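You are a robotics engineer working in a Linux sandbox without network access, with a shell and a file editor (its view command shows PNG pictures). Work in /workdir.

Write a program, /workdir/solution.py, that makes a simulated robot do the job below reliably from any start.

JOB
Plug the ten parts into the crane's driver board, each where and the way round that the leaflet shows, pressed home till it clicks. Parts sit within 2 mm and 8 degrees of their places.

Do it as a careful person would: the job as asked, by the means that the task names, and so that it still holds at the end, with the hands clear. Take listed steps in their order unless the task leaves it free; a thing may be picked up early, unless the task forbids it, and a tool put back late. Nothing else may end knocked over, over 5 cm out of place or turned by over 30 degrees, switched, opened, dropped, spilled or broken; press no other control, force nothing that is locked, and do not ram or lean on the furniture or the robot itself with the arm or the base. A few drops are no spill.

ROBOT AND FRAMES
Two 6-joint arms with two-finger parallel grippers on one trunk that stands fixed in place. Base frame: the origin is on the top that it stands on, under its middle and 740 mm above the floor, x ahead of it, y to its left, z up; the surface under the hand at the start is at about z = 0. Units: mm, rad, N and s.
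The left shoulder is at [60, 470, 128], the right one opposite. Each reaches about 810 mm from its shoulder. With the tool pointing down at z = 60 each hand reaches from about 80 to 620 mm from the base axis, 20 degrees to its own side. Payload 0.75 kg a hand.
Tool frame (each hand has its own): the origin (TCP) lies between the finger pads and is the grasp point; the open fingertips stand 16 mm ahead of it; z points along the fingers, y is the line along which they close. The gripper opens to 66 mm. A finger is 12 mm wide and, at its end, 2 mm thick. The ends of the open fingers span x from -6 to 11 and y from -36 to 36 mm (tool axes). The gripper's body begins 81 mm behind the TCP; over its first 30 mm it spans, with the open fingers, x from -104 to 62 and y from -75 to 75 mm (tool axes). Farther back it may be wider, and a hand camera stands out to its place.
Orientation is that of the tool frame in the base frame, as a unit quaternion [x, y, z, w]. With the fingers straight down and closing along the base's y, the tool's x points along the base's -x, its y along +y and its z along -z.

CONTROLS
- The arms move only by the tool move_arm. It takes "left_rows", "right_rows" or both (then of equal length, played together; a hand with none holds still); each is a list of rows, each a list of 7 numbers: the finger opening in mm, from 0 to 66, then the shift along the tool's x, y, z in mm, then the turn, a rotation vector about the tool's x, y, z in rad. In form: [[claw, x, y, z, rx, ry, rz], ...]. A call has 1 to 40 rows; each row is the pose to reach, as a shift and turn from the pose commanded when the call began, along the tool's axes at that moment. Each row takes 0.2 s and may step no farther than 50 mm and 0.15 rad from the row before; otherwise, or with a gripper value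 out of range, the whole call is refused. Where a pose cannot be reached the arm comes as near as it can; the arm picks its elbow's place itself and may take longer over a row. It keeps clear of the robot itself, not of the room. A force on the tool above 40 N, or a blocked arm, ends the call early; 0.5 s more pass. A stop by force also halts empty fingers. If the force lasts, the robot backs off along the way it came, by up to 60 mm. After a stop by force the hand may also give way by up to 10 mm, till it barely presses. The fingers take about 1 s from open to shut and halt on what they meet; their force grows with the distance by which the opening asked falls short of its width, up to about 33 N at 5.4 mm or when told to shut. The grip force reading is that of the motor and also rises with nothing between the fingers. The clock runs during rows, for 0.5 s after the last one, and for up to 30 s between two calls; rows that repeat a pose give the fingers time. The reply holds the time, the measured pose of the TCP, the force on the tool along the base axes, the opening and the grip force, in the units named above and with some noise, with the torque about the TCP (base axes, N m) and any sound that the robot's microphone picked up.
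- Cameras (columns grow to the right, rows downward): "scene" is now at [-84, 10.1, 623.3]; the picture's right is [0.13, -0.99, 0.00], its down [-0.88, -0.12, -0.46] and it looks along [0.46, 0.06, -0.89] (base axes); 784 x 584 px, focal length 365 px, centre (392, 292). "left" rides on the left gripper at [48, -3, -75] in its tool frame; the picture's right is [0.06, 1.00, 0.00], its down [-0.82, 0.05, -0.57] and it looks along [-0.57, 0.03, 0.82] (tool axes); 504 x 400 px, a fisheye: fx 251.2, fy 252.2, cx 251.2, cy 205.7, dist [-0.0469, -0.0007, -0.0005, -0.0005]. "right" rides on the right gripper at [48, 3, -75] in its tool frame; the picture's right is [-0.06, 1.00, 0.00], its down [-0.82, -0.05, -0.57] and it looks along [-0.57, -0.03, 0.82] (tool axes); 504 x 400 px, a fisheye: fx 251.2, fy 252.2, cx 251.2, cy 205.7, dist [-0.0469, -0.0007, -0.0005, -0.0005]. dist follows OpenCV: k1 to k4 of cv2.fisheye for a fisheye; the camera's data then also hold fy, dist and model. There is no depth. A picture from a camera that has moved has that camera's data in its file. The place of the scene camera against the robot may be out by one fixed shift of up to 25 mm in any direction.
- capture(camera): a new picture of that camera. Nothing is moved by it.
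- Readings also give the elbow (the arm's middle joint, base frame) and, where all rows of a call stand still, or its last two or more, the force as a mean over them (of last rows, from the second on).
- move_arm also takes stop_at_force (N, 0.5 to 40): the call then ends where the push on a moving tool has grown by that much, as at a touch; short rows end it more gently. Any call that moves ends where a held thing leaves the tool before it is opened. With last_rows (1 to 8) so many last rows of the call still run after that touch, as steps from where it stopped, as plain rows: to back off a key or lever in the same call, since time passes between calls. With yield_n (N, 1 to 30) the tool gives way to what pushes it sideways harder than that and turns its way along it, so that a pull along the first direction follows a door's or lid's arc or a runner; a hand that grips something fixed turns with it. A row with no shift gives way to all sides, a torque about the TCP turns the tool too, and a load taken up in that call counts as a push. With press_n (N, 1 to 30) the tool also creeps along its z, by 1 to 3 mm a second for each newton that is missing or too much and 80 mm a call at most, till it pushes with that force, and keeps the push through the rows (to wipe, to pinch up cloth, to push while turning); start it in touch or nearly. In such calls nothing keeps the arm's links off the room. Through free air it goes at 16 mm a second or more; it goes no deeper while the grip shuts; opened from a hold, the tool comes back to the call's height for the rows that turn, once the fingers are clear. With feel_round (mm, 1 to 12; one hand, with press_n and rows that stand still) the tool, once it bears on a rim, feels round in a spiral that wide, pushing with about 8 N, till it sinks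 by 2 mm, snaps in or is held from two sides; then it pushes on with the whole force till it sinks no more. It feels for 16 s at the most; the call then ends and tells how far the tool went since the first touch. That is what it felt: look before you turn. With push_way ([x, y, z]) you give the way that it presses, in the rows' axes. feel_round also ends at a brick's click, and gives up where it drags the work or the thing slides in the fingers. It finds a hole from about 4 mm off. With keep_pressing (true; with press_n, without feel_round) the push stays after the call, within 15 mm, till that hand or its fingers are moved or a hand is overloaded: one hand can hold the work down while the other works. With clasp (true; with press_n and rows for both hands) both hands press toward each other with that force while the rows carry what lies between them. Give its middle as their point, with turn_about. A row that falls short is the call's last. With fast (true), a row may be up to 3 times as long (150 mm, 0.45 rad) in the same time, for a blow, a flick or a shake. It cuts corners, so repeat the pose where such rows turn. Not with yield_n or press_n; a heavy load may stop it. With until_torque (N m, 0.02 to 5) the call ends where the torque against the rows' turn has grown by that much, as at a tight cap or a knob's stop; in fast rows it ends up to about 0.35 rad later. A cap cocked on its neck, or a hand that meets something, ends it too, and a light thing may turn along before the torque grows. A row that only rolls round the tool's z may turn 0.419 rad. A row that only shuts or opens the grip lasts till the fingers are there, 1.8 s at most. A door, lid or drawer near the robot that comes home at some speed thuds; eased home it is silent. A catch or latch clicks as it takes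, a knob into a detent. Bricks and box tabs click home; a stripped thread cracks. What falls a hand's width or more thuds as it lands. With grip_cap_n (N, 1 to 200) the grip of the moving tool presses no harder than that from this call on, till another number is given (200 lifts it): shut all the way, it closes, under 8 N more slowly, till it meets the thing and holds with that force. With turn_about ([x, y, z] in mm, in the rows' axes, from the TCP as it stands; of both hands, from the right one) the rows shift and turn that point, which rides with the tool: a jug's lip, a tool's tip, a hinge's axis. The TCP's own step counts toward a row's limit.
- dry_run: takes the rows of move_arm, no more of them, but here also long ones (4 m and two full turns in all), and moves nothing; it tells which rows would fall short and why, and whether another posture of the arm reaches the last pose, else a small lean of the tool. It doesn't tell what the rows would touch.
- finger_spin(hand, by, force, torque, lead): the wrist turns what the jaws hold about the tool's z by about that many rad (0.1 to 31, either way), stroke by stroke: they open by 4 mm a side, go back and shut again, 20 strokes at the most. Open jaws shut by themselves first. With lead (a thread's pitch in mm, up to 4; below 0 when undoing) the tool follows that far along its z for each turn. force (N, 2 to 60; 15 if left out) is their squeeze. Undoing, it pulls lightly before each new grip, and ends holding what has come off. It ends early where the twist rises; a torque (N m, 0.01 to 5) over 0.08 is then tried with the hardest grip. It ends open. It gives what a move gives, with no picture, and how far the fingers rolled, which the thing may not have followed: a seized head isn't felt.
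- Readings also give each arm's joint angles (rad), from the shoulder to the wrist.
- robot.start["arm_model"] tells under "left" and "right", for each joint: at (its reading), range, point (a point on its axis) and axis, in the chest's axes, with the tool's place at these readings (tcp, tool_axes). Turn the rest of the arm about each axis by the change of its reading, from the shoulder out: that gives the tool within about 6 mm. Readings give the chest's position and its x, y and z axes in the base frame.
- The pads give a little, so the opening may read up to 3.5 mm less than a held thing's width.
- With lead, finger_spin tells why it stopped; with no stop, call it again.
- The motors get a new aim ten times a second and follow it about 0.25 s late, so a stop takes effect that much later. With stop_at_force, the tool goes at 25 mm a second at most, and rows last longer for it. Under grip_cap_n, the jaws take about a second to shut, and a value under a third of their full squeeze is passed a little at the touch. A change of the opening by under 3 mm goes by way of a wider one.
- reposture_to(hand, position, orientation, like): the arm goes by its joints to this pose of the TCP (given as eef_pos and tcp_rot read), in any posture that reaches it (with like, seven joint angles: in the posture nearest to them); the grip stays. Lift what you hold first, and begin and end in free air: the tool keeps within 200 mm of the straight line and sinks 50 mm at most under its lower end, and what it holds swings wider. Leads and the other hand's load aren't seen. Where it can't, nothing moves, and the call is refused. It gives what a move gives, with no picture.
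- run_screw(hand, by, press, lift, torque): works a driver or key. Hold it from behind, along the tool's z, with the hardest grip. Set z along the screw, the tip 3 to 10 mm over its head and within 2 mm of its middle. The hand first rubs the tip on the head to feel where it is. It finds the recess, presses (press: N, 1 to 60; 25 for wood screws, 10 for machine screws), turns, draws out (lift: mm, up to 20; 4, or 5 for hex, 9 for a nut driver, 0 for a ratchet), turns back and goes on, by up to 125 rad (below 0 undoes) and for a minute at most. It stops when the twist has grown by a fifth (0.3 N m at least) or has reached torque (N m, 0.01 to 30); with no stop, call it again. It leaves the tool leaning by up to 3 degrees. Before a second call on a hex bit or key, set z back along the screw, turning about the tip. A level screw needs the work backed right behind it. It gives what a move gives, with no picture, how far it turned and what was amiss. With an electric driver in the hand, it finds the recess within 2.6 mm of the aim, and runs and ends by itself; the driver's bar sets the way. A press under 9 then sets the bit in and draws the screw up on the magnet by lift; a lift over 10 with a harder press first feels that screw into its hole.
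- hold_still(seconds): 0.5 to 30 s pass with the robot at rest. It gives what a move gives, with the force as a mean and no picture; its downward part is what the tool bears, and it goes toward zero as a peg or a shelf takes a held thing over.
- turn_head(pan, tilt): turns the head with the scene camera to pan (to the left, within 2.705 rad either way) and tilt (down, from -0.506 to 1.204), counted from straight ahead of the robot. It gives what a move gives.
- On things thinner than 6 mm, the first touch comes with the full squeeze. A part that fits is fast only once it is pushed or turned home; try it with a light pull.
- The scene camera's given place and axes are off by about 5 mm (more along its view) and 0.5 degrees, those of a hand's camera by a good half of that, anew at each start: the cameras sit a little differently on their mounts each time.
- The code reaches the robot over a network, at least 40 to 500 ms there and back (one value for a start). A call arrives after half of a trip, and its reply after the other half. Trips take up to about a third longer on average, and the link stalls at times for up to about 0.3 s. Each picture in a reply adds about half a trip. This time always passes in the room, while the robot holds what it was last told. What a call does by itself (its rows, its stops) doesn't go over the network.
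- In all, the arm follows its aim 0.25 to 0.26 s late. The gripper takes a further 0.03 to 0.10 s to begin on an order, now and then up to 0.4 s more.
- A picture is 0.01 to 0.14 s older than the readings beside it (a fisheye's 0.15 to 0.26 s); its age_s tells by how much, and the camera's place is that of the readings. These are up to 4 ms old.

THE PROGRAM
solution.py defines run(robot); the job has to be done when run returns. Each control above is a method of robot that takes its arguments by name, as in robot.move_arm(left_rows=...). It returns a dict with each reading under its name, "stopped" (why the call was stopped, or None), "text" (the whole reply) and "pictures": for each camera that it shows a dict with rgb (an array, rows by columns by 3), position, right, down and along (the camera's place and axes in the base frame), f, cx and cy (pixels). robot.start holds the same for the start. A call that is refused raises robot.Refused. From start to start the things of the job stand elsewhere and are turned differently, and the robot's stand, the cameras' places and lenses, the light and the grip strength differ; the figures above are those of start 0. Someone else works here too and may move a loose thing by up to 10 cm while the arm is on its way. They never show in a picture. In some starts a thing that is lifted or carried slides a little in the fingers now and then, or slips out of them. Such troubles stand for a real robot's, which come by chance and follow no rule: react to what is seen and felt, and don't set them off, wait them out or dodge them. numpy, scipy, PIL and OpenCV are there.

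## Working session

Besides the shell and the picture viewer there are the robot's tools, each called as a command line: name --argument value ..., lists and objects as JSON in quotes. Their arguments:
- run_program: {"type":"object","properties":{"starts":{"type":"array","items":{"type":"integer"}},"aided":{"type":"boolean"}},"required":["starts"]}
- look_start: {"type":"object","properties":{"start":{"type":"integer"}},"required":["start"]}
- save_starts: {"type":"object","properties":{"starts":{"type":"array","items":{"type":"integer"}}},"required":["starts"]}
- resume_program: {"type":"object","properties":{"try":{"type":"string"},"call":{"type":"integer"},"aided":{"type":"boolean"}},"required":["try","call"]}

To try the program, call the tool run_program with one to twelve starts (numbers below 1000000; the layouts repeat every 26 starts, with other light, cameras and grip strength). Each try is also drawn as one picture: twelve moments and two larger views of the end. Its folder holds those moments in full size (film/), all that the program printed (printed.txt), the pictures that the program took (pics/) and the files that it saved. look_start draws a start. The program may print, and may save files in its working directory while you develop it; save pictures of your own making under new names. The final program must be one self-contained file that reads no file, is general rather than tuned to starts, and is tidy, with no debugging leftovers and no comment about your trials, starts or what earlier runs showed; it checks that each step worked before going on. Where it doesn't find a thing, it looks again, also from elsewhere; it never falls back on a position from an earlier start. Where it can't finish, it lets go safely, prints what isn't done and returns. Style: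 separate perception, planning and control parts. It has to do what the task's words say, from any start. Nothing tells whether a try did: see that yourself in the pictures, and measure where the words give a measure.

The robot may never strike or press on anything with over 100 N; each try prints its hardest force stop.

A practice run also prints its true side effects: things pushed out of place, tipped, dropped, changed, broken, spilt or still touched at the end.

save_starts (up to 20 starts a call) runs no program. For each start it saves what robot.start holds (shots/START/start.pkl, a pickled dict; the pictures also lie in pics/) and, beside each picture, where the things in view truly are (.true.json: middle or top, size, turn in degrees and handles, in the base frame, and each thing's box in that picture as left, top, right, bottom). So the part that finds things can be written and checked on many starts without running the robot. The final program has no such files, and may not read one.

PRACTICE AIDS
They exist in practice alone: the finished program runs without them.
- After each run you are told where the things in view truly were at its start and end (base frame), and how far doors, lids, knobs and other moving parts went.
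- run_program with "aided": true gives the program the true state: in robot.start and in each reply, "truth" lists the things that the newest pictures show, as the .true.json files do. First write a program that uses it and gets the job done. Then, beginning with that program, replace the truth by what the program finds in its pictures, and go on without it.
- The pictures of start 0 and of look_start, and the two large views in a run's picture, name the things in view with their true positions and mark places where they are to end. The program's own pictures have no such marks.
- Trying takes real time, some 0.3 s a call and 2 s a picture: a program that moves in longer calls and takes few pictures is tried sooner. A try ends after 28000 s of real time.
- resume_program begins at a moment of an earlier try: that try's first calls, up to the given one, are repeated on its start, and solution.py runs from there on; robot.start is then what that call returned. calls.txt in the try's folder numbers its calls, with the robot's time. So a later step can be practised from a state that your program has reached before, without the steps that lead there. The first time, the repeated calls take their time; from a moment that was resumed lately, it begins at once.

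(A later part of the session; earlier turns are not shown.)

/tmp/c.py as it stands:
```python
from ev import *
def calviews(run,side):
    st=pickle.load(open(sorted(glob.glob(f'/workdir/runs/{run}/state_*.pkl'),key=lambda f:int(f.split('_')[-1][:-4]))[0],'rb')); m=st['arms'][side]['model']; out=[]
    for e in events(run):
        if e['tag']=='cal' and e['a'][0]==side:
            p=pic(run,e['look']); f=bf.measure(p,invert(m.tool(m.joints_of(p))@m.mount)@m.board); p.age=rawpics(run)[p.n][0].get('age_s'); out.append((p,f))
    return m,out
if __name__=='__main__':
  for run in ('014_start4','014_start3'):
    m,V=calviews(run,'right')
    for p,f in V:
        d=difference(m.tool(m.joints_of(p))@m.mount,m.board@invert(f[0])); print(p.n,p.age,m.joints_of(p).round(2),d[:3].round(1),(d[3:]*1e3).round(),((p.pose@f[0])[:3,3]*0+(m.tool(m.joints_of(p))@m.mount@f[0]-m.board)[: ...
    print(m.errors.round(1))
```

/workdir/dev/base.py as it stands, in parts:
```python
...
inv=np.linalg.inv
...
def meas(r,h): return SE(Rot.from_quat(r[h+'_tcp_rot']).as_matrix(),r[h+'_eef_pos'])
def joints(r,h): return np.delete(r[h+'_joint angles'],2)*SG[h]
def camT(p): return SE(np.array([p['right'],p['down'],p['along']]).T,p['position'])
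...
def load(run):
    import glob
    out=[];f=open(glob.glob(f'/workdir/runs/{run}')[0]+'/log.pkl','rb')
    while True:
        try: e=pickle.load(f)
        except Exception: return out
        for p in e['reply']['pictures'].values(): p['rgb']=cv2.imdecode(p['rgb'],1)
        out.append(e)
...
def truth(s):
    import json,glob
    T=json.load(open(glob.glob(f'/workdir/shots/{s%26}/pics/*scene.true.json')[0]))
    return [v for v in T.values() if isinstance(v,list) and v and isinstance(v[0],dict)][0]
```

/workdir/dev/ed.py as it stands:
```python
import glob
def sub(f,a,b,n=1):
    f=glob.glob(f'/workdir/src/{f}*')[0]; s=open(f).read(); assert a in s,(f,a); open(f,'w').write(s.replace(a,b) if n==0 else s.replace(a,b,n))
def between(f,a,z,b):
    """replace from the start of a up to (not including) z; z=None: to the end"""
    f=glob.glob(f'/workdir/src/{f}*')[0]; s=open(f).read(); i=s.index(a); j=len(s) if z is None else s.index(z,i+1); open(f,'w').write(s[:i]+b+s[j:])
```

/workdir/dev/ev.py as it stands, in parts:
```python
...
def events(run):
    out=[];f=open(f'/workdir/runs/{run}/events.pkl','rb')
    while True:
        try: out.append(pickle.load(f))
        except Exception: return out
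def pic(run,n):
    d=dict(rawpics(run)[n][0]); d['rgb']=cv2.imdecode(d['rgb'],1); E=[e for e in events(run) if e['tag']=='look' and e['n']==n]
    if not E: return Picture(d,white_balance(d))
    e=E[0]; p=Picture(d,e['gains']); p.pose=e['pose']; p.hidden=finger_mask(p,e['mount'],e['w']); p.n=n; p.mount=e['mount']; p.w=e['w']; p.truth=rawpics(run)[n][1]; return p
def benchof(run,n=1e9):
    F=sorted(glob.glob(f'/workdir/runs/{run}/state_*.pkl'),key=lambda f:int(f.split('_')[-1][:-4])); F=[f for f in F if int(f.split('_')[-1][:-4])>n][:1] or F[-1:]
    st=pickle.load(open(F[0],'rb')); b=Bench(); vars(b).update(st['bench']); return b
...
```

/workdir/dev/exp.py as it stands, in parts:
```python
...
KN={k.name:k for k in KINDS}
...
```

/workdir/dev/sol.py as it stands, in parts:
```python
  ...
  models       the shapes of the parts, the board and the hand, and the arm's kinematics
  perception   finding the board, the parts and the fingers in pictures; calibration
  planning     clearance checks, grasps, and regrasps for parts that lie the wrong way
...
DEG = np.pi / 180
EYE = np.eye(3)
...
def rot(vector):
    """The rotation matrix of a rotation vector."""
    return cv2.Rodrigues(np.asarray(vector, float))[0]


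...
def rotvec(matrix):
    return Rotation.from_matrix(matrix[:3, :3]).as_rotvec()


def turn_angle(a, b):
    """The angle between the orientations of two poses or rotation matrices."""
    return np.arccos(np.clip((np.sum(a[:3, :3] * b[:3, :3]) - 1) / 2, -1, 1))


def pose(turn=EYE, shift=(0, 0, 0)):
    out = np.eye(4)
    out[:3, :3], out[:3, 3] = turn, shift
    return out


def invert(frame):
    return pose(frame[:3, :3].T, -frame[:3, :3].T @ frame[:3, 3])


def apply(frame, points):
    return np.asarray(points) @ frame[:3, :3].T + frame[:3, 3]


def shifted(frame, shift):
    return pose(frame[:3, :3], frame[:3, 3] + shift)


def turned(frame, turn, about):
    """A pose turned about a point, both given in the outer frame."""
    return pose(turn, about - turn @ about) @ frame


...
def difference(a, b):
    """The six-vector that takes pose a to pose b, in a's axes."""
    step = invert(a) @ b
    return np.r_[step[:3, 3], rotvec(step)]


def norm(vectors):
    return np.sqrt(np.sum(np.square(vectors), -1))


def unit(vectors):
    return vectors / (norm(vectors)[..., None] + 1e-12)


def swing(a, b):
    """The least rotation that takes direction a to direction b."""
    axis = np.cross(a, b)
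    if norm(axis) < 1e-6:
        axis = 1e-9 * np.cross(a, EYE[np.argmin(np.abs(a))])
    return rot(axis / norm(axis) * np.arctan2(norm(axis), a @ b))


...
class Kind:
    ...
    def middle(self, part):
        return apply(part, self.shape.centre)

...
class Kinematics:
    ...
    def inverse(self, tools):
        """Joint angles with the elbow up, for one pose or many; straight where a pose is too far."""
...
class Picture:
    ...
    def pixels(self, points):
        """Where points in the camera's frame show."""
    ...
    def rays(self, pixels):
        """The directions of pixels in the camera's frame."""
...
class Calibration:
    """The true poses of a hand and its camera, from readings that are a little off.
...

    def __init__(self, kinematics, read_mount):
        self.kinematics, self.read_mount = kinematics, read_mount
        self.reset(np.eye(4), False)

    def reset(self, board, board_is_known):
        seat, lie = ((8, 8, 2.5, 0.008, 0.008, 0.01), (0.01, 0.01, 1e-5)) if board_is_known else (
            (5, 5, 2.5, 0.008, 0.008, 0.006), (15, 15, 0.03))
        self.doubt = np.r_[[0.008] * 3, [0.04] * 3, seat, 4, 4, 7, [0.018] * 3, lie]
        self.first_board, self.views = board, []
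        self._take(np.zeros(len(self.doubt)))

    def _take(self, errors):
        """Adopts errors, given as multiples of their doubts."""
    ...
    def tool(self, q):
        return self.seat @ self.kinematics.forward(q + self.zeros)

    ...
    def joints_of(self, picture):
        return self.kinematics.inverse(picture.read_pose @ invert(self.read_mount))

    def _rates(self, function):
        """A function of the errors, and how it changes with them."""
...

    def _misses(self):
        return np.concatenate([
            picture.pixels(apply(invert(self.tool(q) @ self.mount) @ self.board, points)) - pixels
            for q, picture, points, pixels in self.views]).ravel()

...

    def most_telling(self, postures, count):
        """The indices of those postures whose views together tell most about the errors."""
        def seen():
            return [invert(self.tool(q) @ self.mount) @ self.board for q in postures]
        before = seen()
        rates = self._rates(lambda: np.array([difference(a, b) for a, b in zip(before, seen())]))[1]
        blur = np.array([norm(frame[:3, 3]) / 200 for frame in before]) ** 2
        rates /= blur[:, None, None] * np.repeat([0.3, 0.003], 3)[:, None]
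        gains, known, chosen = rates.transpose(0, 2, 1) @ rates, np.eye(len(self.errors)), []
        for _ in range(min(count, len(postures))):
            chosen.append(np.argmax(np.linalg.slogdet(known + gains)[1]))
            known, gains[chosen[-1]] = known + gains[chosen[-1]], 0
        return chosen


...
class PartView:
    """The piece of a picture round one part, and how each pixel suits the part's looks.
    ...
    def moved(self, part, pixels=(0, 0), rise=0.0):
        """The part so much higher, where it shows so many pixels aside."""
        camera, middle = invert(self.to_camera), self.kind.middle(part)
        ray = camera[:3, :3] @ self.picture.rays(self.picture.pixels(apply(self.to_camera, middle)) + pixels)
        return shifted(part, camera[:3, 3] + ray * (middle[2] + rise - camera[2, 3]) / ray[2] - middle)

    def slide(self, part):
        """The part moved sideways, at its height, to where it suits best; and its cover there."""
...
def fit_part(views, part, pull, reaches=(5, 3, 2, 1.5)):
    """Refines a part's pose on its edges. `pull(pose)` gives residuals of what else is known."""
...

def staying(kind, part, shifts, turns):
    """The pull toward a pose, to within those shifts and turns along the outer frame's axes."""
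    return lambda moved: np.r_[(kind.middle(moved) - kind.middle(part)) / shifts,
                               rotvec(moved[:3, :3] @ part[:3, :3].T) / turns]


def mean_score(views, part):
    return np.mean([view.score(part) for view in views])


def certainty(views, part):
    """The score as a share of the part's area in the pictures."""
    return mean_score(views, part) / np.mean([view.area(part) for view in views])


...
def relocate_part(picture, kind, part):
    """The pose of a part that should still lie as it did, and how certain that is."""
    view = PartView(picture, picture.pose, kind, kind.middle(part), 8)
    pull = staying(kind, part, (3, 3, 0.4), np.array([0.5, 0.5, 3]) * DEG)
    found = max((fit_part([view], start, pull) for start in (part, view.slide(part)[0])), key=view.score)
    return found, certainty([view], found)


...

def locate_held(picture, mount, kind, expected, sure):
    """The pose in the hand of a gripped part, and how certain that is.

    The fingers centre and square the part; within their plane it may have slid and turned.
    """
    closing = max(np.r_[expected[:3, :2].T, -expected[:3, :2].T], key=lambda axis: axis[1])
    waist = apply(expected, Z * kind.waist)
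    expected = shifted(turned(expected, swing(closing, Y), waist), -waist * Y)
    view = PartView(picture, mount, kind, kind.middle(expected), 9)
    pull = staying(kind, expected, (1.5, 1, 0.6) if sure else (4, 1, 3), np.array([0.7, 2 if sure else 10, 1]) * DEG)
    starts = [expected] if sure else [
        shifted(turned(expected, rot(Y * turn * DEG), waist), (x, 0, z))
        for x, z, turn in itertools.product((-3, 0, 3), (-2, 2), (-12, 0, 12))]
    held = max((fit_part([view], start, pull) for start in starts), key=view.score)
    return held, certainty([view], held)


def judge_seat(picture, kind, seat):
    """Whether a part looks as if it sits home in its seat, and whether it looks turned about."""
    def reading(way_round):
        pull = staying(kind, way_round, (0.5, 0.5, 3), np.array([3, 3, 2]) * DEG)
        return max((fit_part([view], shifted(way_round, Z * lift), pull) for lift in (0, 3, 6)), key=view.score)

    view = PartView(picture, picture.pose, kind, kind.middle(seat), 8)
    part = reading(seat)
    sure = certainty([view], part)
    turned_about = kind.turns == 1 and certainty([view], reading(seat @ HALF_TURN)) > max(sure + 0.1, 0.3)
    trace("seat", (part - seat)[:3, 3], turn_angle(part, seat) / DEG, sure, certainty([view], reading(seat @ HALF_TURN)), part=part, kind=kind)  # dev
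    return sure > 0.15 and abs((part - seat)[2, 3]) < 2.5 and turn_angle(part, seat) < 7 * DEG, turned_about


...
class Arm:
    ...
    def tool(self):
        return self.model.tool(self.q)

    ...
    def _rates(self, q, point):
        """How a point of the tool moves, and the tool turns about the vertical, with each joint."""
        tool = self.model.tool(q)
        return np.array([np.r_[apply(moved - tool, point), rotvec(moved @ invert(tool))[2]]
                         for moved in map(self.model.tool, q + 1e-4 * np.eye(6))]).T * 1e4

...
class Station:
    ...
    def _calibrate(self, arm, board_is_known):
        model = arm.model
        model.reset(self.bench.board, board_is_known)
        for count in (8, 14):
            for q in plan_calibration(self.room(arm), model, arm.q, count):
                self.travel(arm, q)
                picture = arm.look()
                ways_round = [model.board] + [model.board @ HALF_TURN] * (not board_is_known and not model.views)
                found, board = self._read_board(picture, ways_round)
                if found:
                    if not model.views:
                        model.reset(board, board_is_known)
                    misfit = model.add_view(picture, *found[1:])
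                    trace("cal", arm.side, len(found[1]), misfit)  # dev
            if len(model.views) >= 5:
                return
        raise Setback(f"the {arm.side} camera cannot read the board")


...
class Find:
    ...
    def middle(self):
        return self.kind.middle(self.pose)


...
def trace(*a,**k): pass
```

```bash
cd /workdir && cp /tmp/c.py dev/calv.py; cat > /tmp/h.py <<'E'
from calv import *
A=[]
for s in (4,5,0,10,2,9,3,7):
    run=f'014_start{s}'; L={e['n']:e for e in base.load(run) if e['call']=='move_arm' and e['n']<45}
    for side in ('left','right'):
        m,V=calviews(run,side); prev=None
        for p,f in V:
            r=L[p.n-1]['reply']; q0=m.kinematics.inverse(pose(Rotation.from_quat(r[side+'_tcp_rot']).as_matrix(),r[side+'_eef_pos'])); q=m.joints_of(p)
            d=difference(m.tool(q)@m.mount,m.board@invert(f[0]))
            if s in(4,5) and side=='right': print(s,p.n,((q-q0)*1e3).round(),'moved',None if prev is None else (q-prev).round(1),'res',(d[3:]*1e3).round())
            A.append((s,side,q,prev,p,f,m)); prev=q
for a in A: a[4].rgb=a[4].rgb[:1,:1]; a[4].hidden=a[4].burnt=None
pickle.dump(A,open('/tmp/cal.pkl','wb'))
E
./py /tmp/h.py
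```

```text
4 23 [ 2. -2.  4.  3. -1. -1.] moved None res [ 3. -5. -0.]
4 25 [ 2. -3.  7.  1. -3.  3.] moved [ 0.1  0.  -0.1 -0.   0.1 -0.2] res [ 6. -1. -6.]
4 27 [ 2. -4.  6.  3. -3. -1.] moved [-0.2 -0.   0.2  0.8 -0.3  0. ] res [3. 5. 7.]
4 29 [ 2. -6. 12. -1. -5.  1.] moved [-0.1  0.  -0.2 -0.   0.3 -1.4] res [-0.  7.  9.]
4 31 [ 1.  2. -5. -0.  1. -0.] moved [ 0.2  0.1 -0.2 -0.7  0.   3.1] res [-5.  4. -0.]
4 33 [ 0.  1. -2. -0. -1. -1.] moved [-0.1 -0.   0.   0.2  0.   0.9] res [-4.  3.  1.]
4 35 [-2. -2.  3.  3. -2. -2.] moved [-0.1 -0.2  0.4  0.3 -0.4  0.4] res [-0. -0. -1.]
4 37 [ 0. -2.  2. -4.  0.  4.] moved [ 0.  -0.   0.1 -0.1 -0.2  0.7] res [ 1. -1.  0.]
5 22 [-1.  1. -1.  4. -1. -3.] moved None res [-1. -0.  1.]
5 24 [ 0.  1. -4. -0.  0.  4.] moved [-0.2  0.  -0.1  0.5  0.2  0.4] res [-1.  0.  6.]
5 26 [-1.  1. -2. -0. -2.  2.] moved [ 0.2 -0.1  0.4 -0.3 -0.6  0.5] res [ 5. -3. -6.]
5 28 [-1.  1. -1. -0. -2.  2.] moved [ 0.2  0.  -0.2 -0.8  0.4 -0.4] res [ 5.  4. -0.]
5 30 [-2. -2.  5.  3. -3.  1.] moved [-0.   0.1 -0.2  0.   0.2 -1.9] res [-3.  0. -2.]
5 32 [-3.  1. -3.  5.  3. -5.] moved [-0.1 -0.   0.1  0.2 -0.2 -1.2] res [ 2. -7. -5.]
5 34 [-3. -1. -2.  4.  1. -3.] moved [ 0.1 -0.  -0.1 -0.1  0.1 -0.2] res [ 5. -5. -7.]
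5 36 [-2.  1. -1.  2.  1. -1.] moved [-0.2 -0.   0.1  0.8 -0.2  0.1] res [  8. -11.  -4.]
```

```bash
cd /workdir && cat > /tmp/h.py <<'E'
from calv import *
for s in (4,5,7):
    run=f'014_start{s}'; L={e['n']:e for e in base.load(run)}; c=0
    st=pickle.load(open(sorted(glob.glob(f'/workdir/runs/{run}/state_*.pkl'))[0],'rb'))
    for e in events(run):
        if e['tag']=='hover' and c<5:
            n=e['look']; side=list(L[n]['reply']['pictures'])[0]; m=st['arms'][side]['model']; c+=1
            a,b=L[n-1]['reply'],L[n+1]['reply']; p=pic(run,n); q=m.joints_of(p)
            Q=lambda r:m.kinematics.inverse(pose(Rotation.from_quat(r[side+'_tcp_rot']).as_matrix(),r[side+'_eef_pos']))
            J=lambda r:np.array(r[side+'_joint angles'])[[0,1,3,4,5,6]]
            print(s,side[0],'dt',round(b['time_s']-a['time_s'],1),'pic-a',((q-Q(a))*1e3).round(),'b-pic',((Q(b)-q)*1e3).round(),'joints b-a',((J(b)-J(a))*1e3).round(),'dpos',np.subtract(b[side+'_eef_pos'],a[side+'_eef_pos']).round(1))
print({k:v for k,v in a.items() if k.startswith(side)},{k:v for k,v in L[n]['reply']['pictures'][side].items() if k!='rgb'},L[n]['reply'].keys())
E
./py /tmp/h.py
```

```text
4 l dt 1.3 pic-a [-3. -3.  4.  4. -4. -4.] b-pic [ 2.  3. -4. -2.  2.  3.] joints b-a [ 0.  0.  0.  0. -2.  2.] dpos [ 0.  -0.4  0. ]
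4 l dt 1.4 pic-a [-2. -1.  1.  3. -0. -3.] b-pic [ 2.  2. -2. -2.  6.  2.] joints b-a [ 0.  2. -3.  0.  5.  2.] dpos [-0.2  0.9 -0.2]
4 l dt 1.6 pic-a [ 1. -1.  2. -3. -4.  3.] b-pic [-1. -1.  3.  5. -1. -4.] joints b-a [ 0. -2.  5. -3. -5.  0.] dpos [ 0.2  0.5 -0.5]
4 l dt 1.5 pic-a [ 2. -1.  3. -2. -4.  2.] b-pic [ 1.  1. -3. -4.  3. -1.] joints b-a [-2.  0. -2.  5.  1. -1.] dpos [ 0.1 -0.3  0.1]
4 r dt 1.6 pic-a [ 1.  0. -1.  1. -1.  2.] b-pic [-1.  2. -5. -1.  7. -1.] joints b-a [ 2.  1. -5.  0.  3.  0.] dpos [0.3 0.6 0.6]
5 r dt 1.4 pic-a [-1.  1. -1.  2.  1. -1.] b-pic [ 0.  4. -8. -0.  9. -1.] joints b-a [ 0.  5. -7.  0.  9.  0.] dpos [-0.1 -0.1 -0.4]
5 l dt 1.6 pic-a [ 0. -1.  3. -1. -3. -0.] b-pic [ 1.  2. -5.  3.  5.  1.] joints b-a [-1.  1. -5. -2.  5. -2.] dpos [0.6 0.3 0.2]
5 l dt 1.6 pic-a [-1. -3.  3. -1. -3. -0.] b-pic [ 0.  2. -2.  7.  1. -0.] joints b-a [ 0.  0. -2. -3.  0.  0.] dpos [ 0.7  0.3 -0.1]
5 r dt 1.6 pic-a [-2. -1.  2.  3. -0. -3.] b-pic [ 2.  2. -3. -0.  1.  0.] joints b-a [ 0.  1. -2.  0.  0.  0.] dpos [ 0.3  0.3 -0.2]
5 l dt 1.7 pic-a [ 1.  0. -0. -3. -1. -0.] b-pic [-0. -0. -0.  3.  4.  1.] joints b-a [ 0.  0. -2.  0.  3. -2.] dpos [0.1 0.6 0.1]
7 r dt 1.5 pic-a [ 1. -3.  4.  0. -3.  2.] b-pic [-1.  3. -5. -0.  4. -1.] joints b-a [ 0.  2. -2.  0.  1.  0.] dpos [0.  0.1 0.2]
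7 l dt 1.7 pic-a [ 1.  1. -1.  2.  2. -1.] b-pic [ 1. -1.  1. -2. -2.  4.] joints b-a [-3.  0. -1.  1.  0. -4.] dpos [0.9 0.3 0.2]
7 l dt 1.5 pic-a [ 0.  5. -9.  4.  5.  1.] b-pic [-0. -4.  9. -6. -5.  5.] joints b-a [ 0.  2.  0.  2.  0. -4.] dpos [-0.4 -0.2 -0.4]
7 r dt 1.6 pic-a [ 0. -5.  7. -0. -4.  2.] b-pic [ -0.   6. -10.   0.   6.  -2.] joints b-a [ 0.  2. -3.  0.  3.  0.] dpos [0.1 0.4 0.4]
7 r dt 1.5 pic-a [ 3. -3.  4.  0. -2.  5.] b-pic [-3.  4. -4. -0.  1. -5.] joints b-a [ 0.  0.  0.  0. -2.  0.] dpos [ 0.1  0.  -0.3]
{'right_eef_pos': [134.6, -132.1, 54.8], 'right_tcp_rot': [0.961, -0.276, -0.021, 0.001], 'right_ft_force': [-2.6, -4.4, 2.7], 'right_mean force': [-1.43, -2.95, 2.38], 'right_wrist_torque': [0.1, -0.11, -0.02], 'right_grip_width': 66.0, 'right_gripper_force': 0.0, 'right_joint angles': [1.33, 0.12, 0.0, 2.03, 0.049, 0.993, -1.279], 'right_elbow': [83.0, -378.0, 418.8], "right joints allow a turn about the tool's z of": [4.189, -1.745]} {'position': array([ 175.8, -161. ,  128.6]), 'right': array([-0.58, -0.81,  0.01]), 'down': array([-0.64,  0.47,  0.61]), 'along': array([-0.5 ,  0.34, -0.8 ]), 'f': 251.2, 'cx': 251.2, 'cy': 205.7, 'fy': 252.2, 'dist': array([-0.05, -0.  , -0.  , -0.  ]), 'model': 'fisheye', 'age_s': 0.171, 'n': 166} dict_keys(['stopped', 'text', 'taken', 'pictures'])
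```

```bash
cd /workdir && cat > /tmp/h.py <<'E'
from calv import *
D={}
for s in (0,2,3,4,5,7,8,9,10,15):
    run=f'014_start{s}'; D[s]={}
    for side in ('left','right'):
        m,V=calviews(run,side); R=[]; seen=set()
        for e in events(run):
            if e['tag']=='examine' and e['a'][1]==side and e['a'][-2]>.4:
                t=min((np.array(t['centre']) for t in base.truth(s) if t['name']==e['kind'] ),key=lambda c:norm(c-e['a'][3])); k=KN[e['kind']]
                tilt=[x['tilt'] for x in base.truth(s) if x.get('centre')==list(t)][0]
                if norm(t-e['a'][3])<16 and tilt%90==0 and abs(np.arccos(e['part'][2,2])/DEG-tilt)<3:
                    for n in e['views']:
                        if n in seen: continue
                        seen.add(n); p=pic(run,n); part,_=relocate_part(p,k,e['part']); R.append((m.joints_of(p),unit(apply(invert(p.pose),k.middle(part))),t))
        for p,f in V: p.rgb=p.rgb[:1,:1]; p.hidden=p.burnt=None
        D[s][side]=(m,V,R)
pickle.dump(D,open('dev/cal014.pkl','wb'))
E
./py /tmp/h.py; cat > dev/calt.py <<'E'
from exp import *
import sol
from scipy.optimize import least_squares
D=pickle.load(open('dev/cal014.pkl','rb'))
def evaluate(name):
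    out=[]
    for s,d in D.items():
        board=None; rays={}
        for side in('left','right'):
            m0,V,R=d[side]; m=Calibration(m0.kinematics,m0.read_mount); m.reset(m0.first_board if board is None else board,board is not None)
            for p,f in V: m.add_view(p,*f[1:])
            board=m.board; rays[side]=[((m.tool(q)@m.mount),r,t) for q,r,t in R]
        def miss(x,side): return np.array([np.cross(apply(pose(rot(Z*x[2]),(x[0],x[1],0)),t)-c[:3,3],c[:3,:3]@r) for c,r,t in rays[side]]).ravel()
        x=least_squares(lambda x:np.r_[miss(x,'left'),miss(x,'right')],np.zeros(3)).x
        own=[np.sqrt(3*np.mean(least_squares(miss,np.zeros(3),args=(sd,)).fun**2)) for sd in rays]
        out.append([np.sqrt(3*np.mean(miss(x,sd)**2)) for sd in rays]+own)
    print(name,np.mean(out,0).round(2),np.max(out,0).round(2),flush=True)
if __name__=='__main__':
    for a in sys.argv[1:]:
        exec(a,vars(sol)); evaluate(a)
E
./py dev/calt.py 0; cat > /tmp/e.py <<'E'
from ed import *
sub('23','''    def __init__(self, kinematics, read_mount):''','''    PIXEL_NOISE, JOINT_NOISE = 0.2, 0.001

    def __init__(self, kinematics, read_mount):''')
between('23','    def _misses(','    def most_telling','''    def _shown(self, q, picture, points):
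        return picture.pixels(apply(invert(self.tool(q) @ self.mount) @ self.board, points)).ravel()

    def _misses(self):
        return np.concatenate([weights @ (self._shown(*view) - pixels) for *view, pixels, weights in self.views])

    def add_view(self, picture, points, pixels):
        """Fits the errors anew with a view of these board points."""
        q = self.joints_of(picture)
        jitter = [self._shown(q + step, picture, points) for step in self.JOINT_NOISE * np.eye(6)]
        jitter -= self._shown(q, picture, points)
        noise = jitter.T @ jitter + self.PIXEL_NOISE ** 2 * np.eye(pixels.size)
        self.views.append((q, picture, points, pixels.ravel(), np.linalg.inv(np.linalg.cholesky(noise))))
        for _ in range(3):
            miss, rates = self._rates(self._misses)
            self._take(self.errors - np.linalg.lstsq(
                np.r_[rates, np.eye(len(self.errors))], np.r_[miss, self.errors], rcond=None)[0])
        return np.sqrt(np.mean(self._misses() ** 2))  # dev

''')
sub('41','''misfit = model.add_view(picture, *found[1:])
                    trace("cal", arm.side, len(found[1]), misfit)''','''model.add_view(picture, *found[1:])
                    trace("cal", arm.side, len(found[1]), model._misses().std())''')
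sub('23','''        return np.sqrt(np.mean(self._misses() ** 2))  # dev
''','')
E
./py /tmp/e.py; ./py dev/calt.py 0 Calibration.JOINT_NOISE=0.0005 Calibration.JOINT_NOISE=0.002 "Calibration.JOINT_NOISE=0.001;Calibration.PIXEL_NOISE=0.4" "Calibration.PIXEL_NOISE=0.12"
```

```text
0 [1.19 1.44 0.55 0.67] [2.94 4.81 1.42 1.29]
0 [0.64 0.8  0.52 0.59] [1.41 1.71 1.35 1.28]
Calibration.JOINT_NOISE=0.0005 [0.64 0.78 0.52 0.55] [1.38 1.55 1.35 1.18]
Calibration.JOINT_NOISE=0.002 [0.63 0.8  0.52 0.65] [1.38 1.69 1.35 1.41]
Calibration.JOINT_NOISE=0.001;Calibration.PIXEL_NOISE=0.4 [0.6  0.74 0.52 0.55] [1.35 1.49 1.34 1.19]
Calibration.PIXEL_NOISE=0.12 [0.67 0.87 0.52 0.62] [1.45 1.84 1.35 1.34]
```

```bash
cd /workdir && cat > /tmp/e.py <<'E'
from ed import *
sub('23','PIXEL_NOISE, JOINT_NOISE = 0.2, 0.001','PIXEL_NOISE, JOINT_NOISE = 0.4, 0.001')
between('24','def locate_held(','def judge_seat','''def squared(kind, part):
    """The pose in the hand that a part takes as the fingers shut on it."""
    closing = max(np.r_[part[:3, :2].T, -part[:3, :2].T], key=lambda axis: axis[1])
    waist = apply(part, Z * kind.waist)
    return shifted(turned(part, swing(closing, Y), waist), -waist * Y)


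def locate_held(picture, mount, kind, expected, carried):
    """The pose in the hand of a gripped part, and how certain that is.

    It should sit as expected. If it has been carried it may have sunk in the fingers, and only
    on clear evidence is it taken to sit in some other way.
    """
    def reading(start, shifts, turn, handicap, axes=EYE):
        part = fit_part([view], start, staying(kind, start, shifts, np.array([0.7, turn, 1]) * DEG, axes))
        sure = certainty([view], part)
        return sure - handicap * (1 if sure > 0.4 else 3), sure, part

    view = PartView(picture, mount, kind, kind.middle(expected), 9)
    readings = [reading(expected, (0.4, 0.4, 0.3) if carried else (1.5, 1, 0.6), 1 if carried else 2, 0)]
    if carried:
        down = unit(-(mount @ invert(picture.pose))[:3, 2] * (1, 0, 1))
        readings += [reading(shifted(expected, down * drop), (0.15, 0.4, 3), 1, 0.025, swing(Z, down))
                     for drop in (2, 5, 8)]
    rough = [view.slide(turned(expected, rot(Y * turn), kind.middle(expected))) for turn in np.arange(24) * 15 * DEG]
    for part, _ in sorted(rough, key=lambda guess: -guess[1])[:5]:
        readings.append(reading(shifted(part, kind.middle(expected - part) * Y), (3, 1, 2), 8, 0.17))
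    trace("  readings", *[np.r_[r[1], kind.middle(r[2] - expected), turn_angle(r[2], expected) / DEG] for r in (readings[0], max(readings[1:-5] or readings[:1], key=lambda r: r[0]), max(readings[-5:], key=lambda r: r[0]))])  # dev
    _, sure, held = max(readings, key=lambda option: option[0])
    return held, sure


''')
between('24','def staying(','def mean_score','''def staying(kind, part, shifts, turns, axes=EYE):
    """The pull toward a pose, to within those shifts along and turns about the axes."""
    return lambda moved: np.r_[kind.middle(moved - part) @ axes / shifts,
                               rotvec(moved[:3, :3] @ part[:3, :3].T) @ axes / turns]


''')
E
./py /tmp/e.py; cat > dev/heldt.py <<'E'
from ev import *
import sol,collections
last=[]; sol.trace=lambda t,*a,**k: last.append(a); S=collections.defaultdict(list); np.set_printoptions(precision=2,suppress=True)
for r in sorted(glob.glob('/workdir/runs/'+sys.argv[1])):
    run=r.split('/')[-1]; prev=None
    for e in events(run):
        if e['tag']=='held':
            k=KN[e['kind']]; first=prev=='at grasp'; exp=squared(k,e['expected']) if first else held
            held,s=locate_held(pic(run,e['look']),e['mount'],k,exp,not first); a,b,c=last[-1]; S[k.name].append((s,c[0]-max(a[0],b[0])))
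            if s!=a[0] or s<.3 or (not first and b[3]>.8): print(run[4:],e['n'],k.name[:6],'first' if first else '',f'{s:.2f}',a,b,c)
        if e['tag'] in('held','at grasp'): prev=e['tag']
for k in S: print(k,np.percentile(np.array(S[k])[:,0],[0,10,50]),np.sort(np.array(S[k])[:,1])[-5:])
E
./py dev/heldt.py '014_*' | tr -s ' '
```

```text
start15 172 displa 0.64 [0.6 0.37 0.02 0.33 0.66] [ 0.64 -0.02 0.04 1.16 0.39] [0.65 0.04 0.04 0.99 1.2 ]
start15 283 long t first 1.12 [ 0.72 -1.22 -0.26 -0.06 1. ] [ 0.72 -1.22 -0.26 -0.06 1. ] [ 1.12 -3.15 -0.6 0.62 173.96]
start15 363 plug-i 1.14 [0.96 0.37 0.09 0.08 0.13] [1.14 0.01 0.11 3.35 0.3 ] [1.12 0.43 0.1 2.38 1.44]
start15 445 speed first 1.19 [ 0.82 -1.45 -0.04 -0.13 0.05] [ 0.82 -1.45 -0.04 -0.13 0.05] [ 1.19 -4.37 -0.21 0.3 115.78]
start15 463 speed 1.00 [ 0.96 -0.05 -0. -0.02 0.05] [1. 0.03 0.01 2.22 0.02] [ 0.98 4.52 0.72 -0.89 23.17]
start2 109 amplif 0.57 [ 0.32 0.16 -0.02 0.06 0.12] [ 0.57 0.1 -0.06 3.74 0.1 ] [ 0.55 0.75 -0.02 0.4 13.74]
start2 139 amplif 0.46 [0.27 0.52 0.1 0.16 0.16] [0.46 0.03 0.09 2.39 0.04] [0.46 0.87 0.14 0.91 0.6 ]
start2 174 displa 0.73 [ 0.41 0.21 -0.23 0.09 0.83] [ 0.73 0. -0.02 3.98 0.12] [ 0.71 0.34 -0.02 3.39 0.51]
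start2 247 flat f first 1.11 [ 0.84 -0.25 0.08 -0.03 1.63] [ 0.84 -0.25 0.08 -0.03 1.63] [ 1.11 -1.53 -0. 0.07 16.72]
start2 249 flat f 1.15 [0.9 0.23 0. 0.07 0.08] [ 0.96 0.64 0. -0.58 0.07] [ 1.15 1.74 0.2 -0.55 16.25]
start3 511 plug-i first 0.95 [ 0.55 0.99 -0.22 0.13 0.11] [ 0.55 0.99 -0.22 0.13 0.11] [ 0.95 -7.41 -0.09 -0.24 105.37]
start4 130 amplif 0.57 [ 0.51 0.47 -0.02 0.15 0.38] [ 0.57 0.02 -0.04 1.82 0.1 ] [ 0.56 0.27 -0.03 1.28 0.42]
start4 277 flat f first -0.05 [-0.05 -0.13 -0.39 -0.02 0.18] [-0.05 -0.13 -0.39 -0.02 0.18] [ 0.1 3.39 0.08 0.07 161.92]
start4 307 flat f first -0.09 [-0.09 0.25 -0.35 0.01 0.14] [-0.09 0.25 -0.35 0.01 0.14] [ 0.13 4.03 -0.22 0.26 26.52]
start4 338 flat f first -0.01 [-0.01 0.72 -0.16 0.08 0.56] [-0.01 0.72 -0.16 0.08 0.56] [ 0.06 3.12 -0.13 0.03 15.89]
start4 435 long t 1.02 [ 0.8 0.91 -0.14 0.26 0.81] [ 1.02 0.02 -0.02 3.04 0.09] [ 1.01 0.65 -0.07 1.99 0.68]
start5 388 plug-i first 0.97 [0.73 0.35 0.48 0.02 0.93] [0.73 0.35 0.48 0.02 0.93] [ 0.97 0.16 0.65 -0.54 77.56]
start5 412 plug-i first 0.99 [ 0.76 -0.31 0.71 0.17 0.39] [ 0.76 -0.31 0.71 0.17 0.39] [ 0.99 -0.19 0.66 -0.83 78.77]
start7 108 amplif first 0.26 [ 0.26 -1.11 -0.11 -0.11 0.51] [ 0.26 -1.11 -0.11 -0.11 0.51] [ 0.29 -1.44 -0.1 -0.21 2.72]
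processor module [0.67 0.77 0.85] [0.01 0.01 0.01 0.01 0.06]
amplifier module [0.26 0.42 0.53] [0.03 0.03 0.03 0.03 0.04]
display module [0.5 0.56 0.63] [0.01 0.01 0.02 0.02 0.03]
flat fuse [-0.09 0.5 1.01] [0.15 0.16 0.19 0.22 0.27]
short terminal plug [0.64 0.74 0.93] [0.03 0.04 0.04 0.06 0.07]
long terminal plug [0.8 0.91 0.99] [0.02 0.03 0.05 0.1 0.4 ]
plug-in relay [0.66 0.99 1.09] [0.05 0.08 0.23 0.24 0.41]
speed knob [0.65 0.7 1.04] [0.04 0.04 0.05 0.05 0.38]
```

```bash
cd /workdir && ./py dev/ev.py 014_start5:372-455 014_start2:232-249; ./tr 014_start5 372 445 | grep -E "exam|plan|PRINT|put"
```

```text
378 549s examine plug-in relay left [466 94 8.0] [464 92 7.4] [1.00 0.00 -0.00] 0.93 0.16
378 549s plan left [156 110 6.9] [1.00 0.00 0.00] w 28 along [-1.00 0.00 -0.00] [0.00 -0.00 -1.00]
392 571s put [-0.10 -0.21 -0.14]
398 580s examine plug-in relay left [154 104 8.0] [155 103 6.4] [1.00 0.00 -0.00] 0.90 0.01
400 585s examine plug-in relay left [155 103 6.4] [155 109 6.5] [1.00 -0.01 0.00] 0.88 0.03
402 594s examine plug-in relay left [155 109 6.5] [155 109 6.6] [1.00 -0.00 -0.00] 0.90 0.54
402 594s plan left [220 128 6.9] [1.00 0.00 0.00] w 28 along [-1.00 0.00 -0.00] [0.00 0.00 -1.00]
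416 618s put [0.99 -1.37 0.13]
422 630s examine plug-in relay left [224 128 8.0] [222 126 7.0] [1.00 -0.00 -0.00] 0.94 0.17
422 630s plan left [298 20.0 20.0] [-0.00 0.00 1.00] w 28 along [-0.71 0.00 -0.71] [-0.35 -0.61 -0.71]
437 652s put [-0.18 0.67 -0.13]
443 662s examine plug-in relay left [298 16.0 20.0] [298 21.6 19.9] [0.00 -0.00 1.00] 1.04 0.24
443 662s plan left final [0.00 0.00 1.00] w 14 along [0.00 0.00 -1.00] [0.00 -0.00 -1.00]
```

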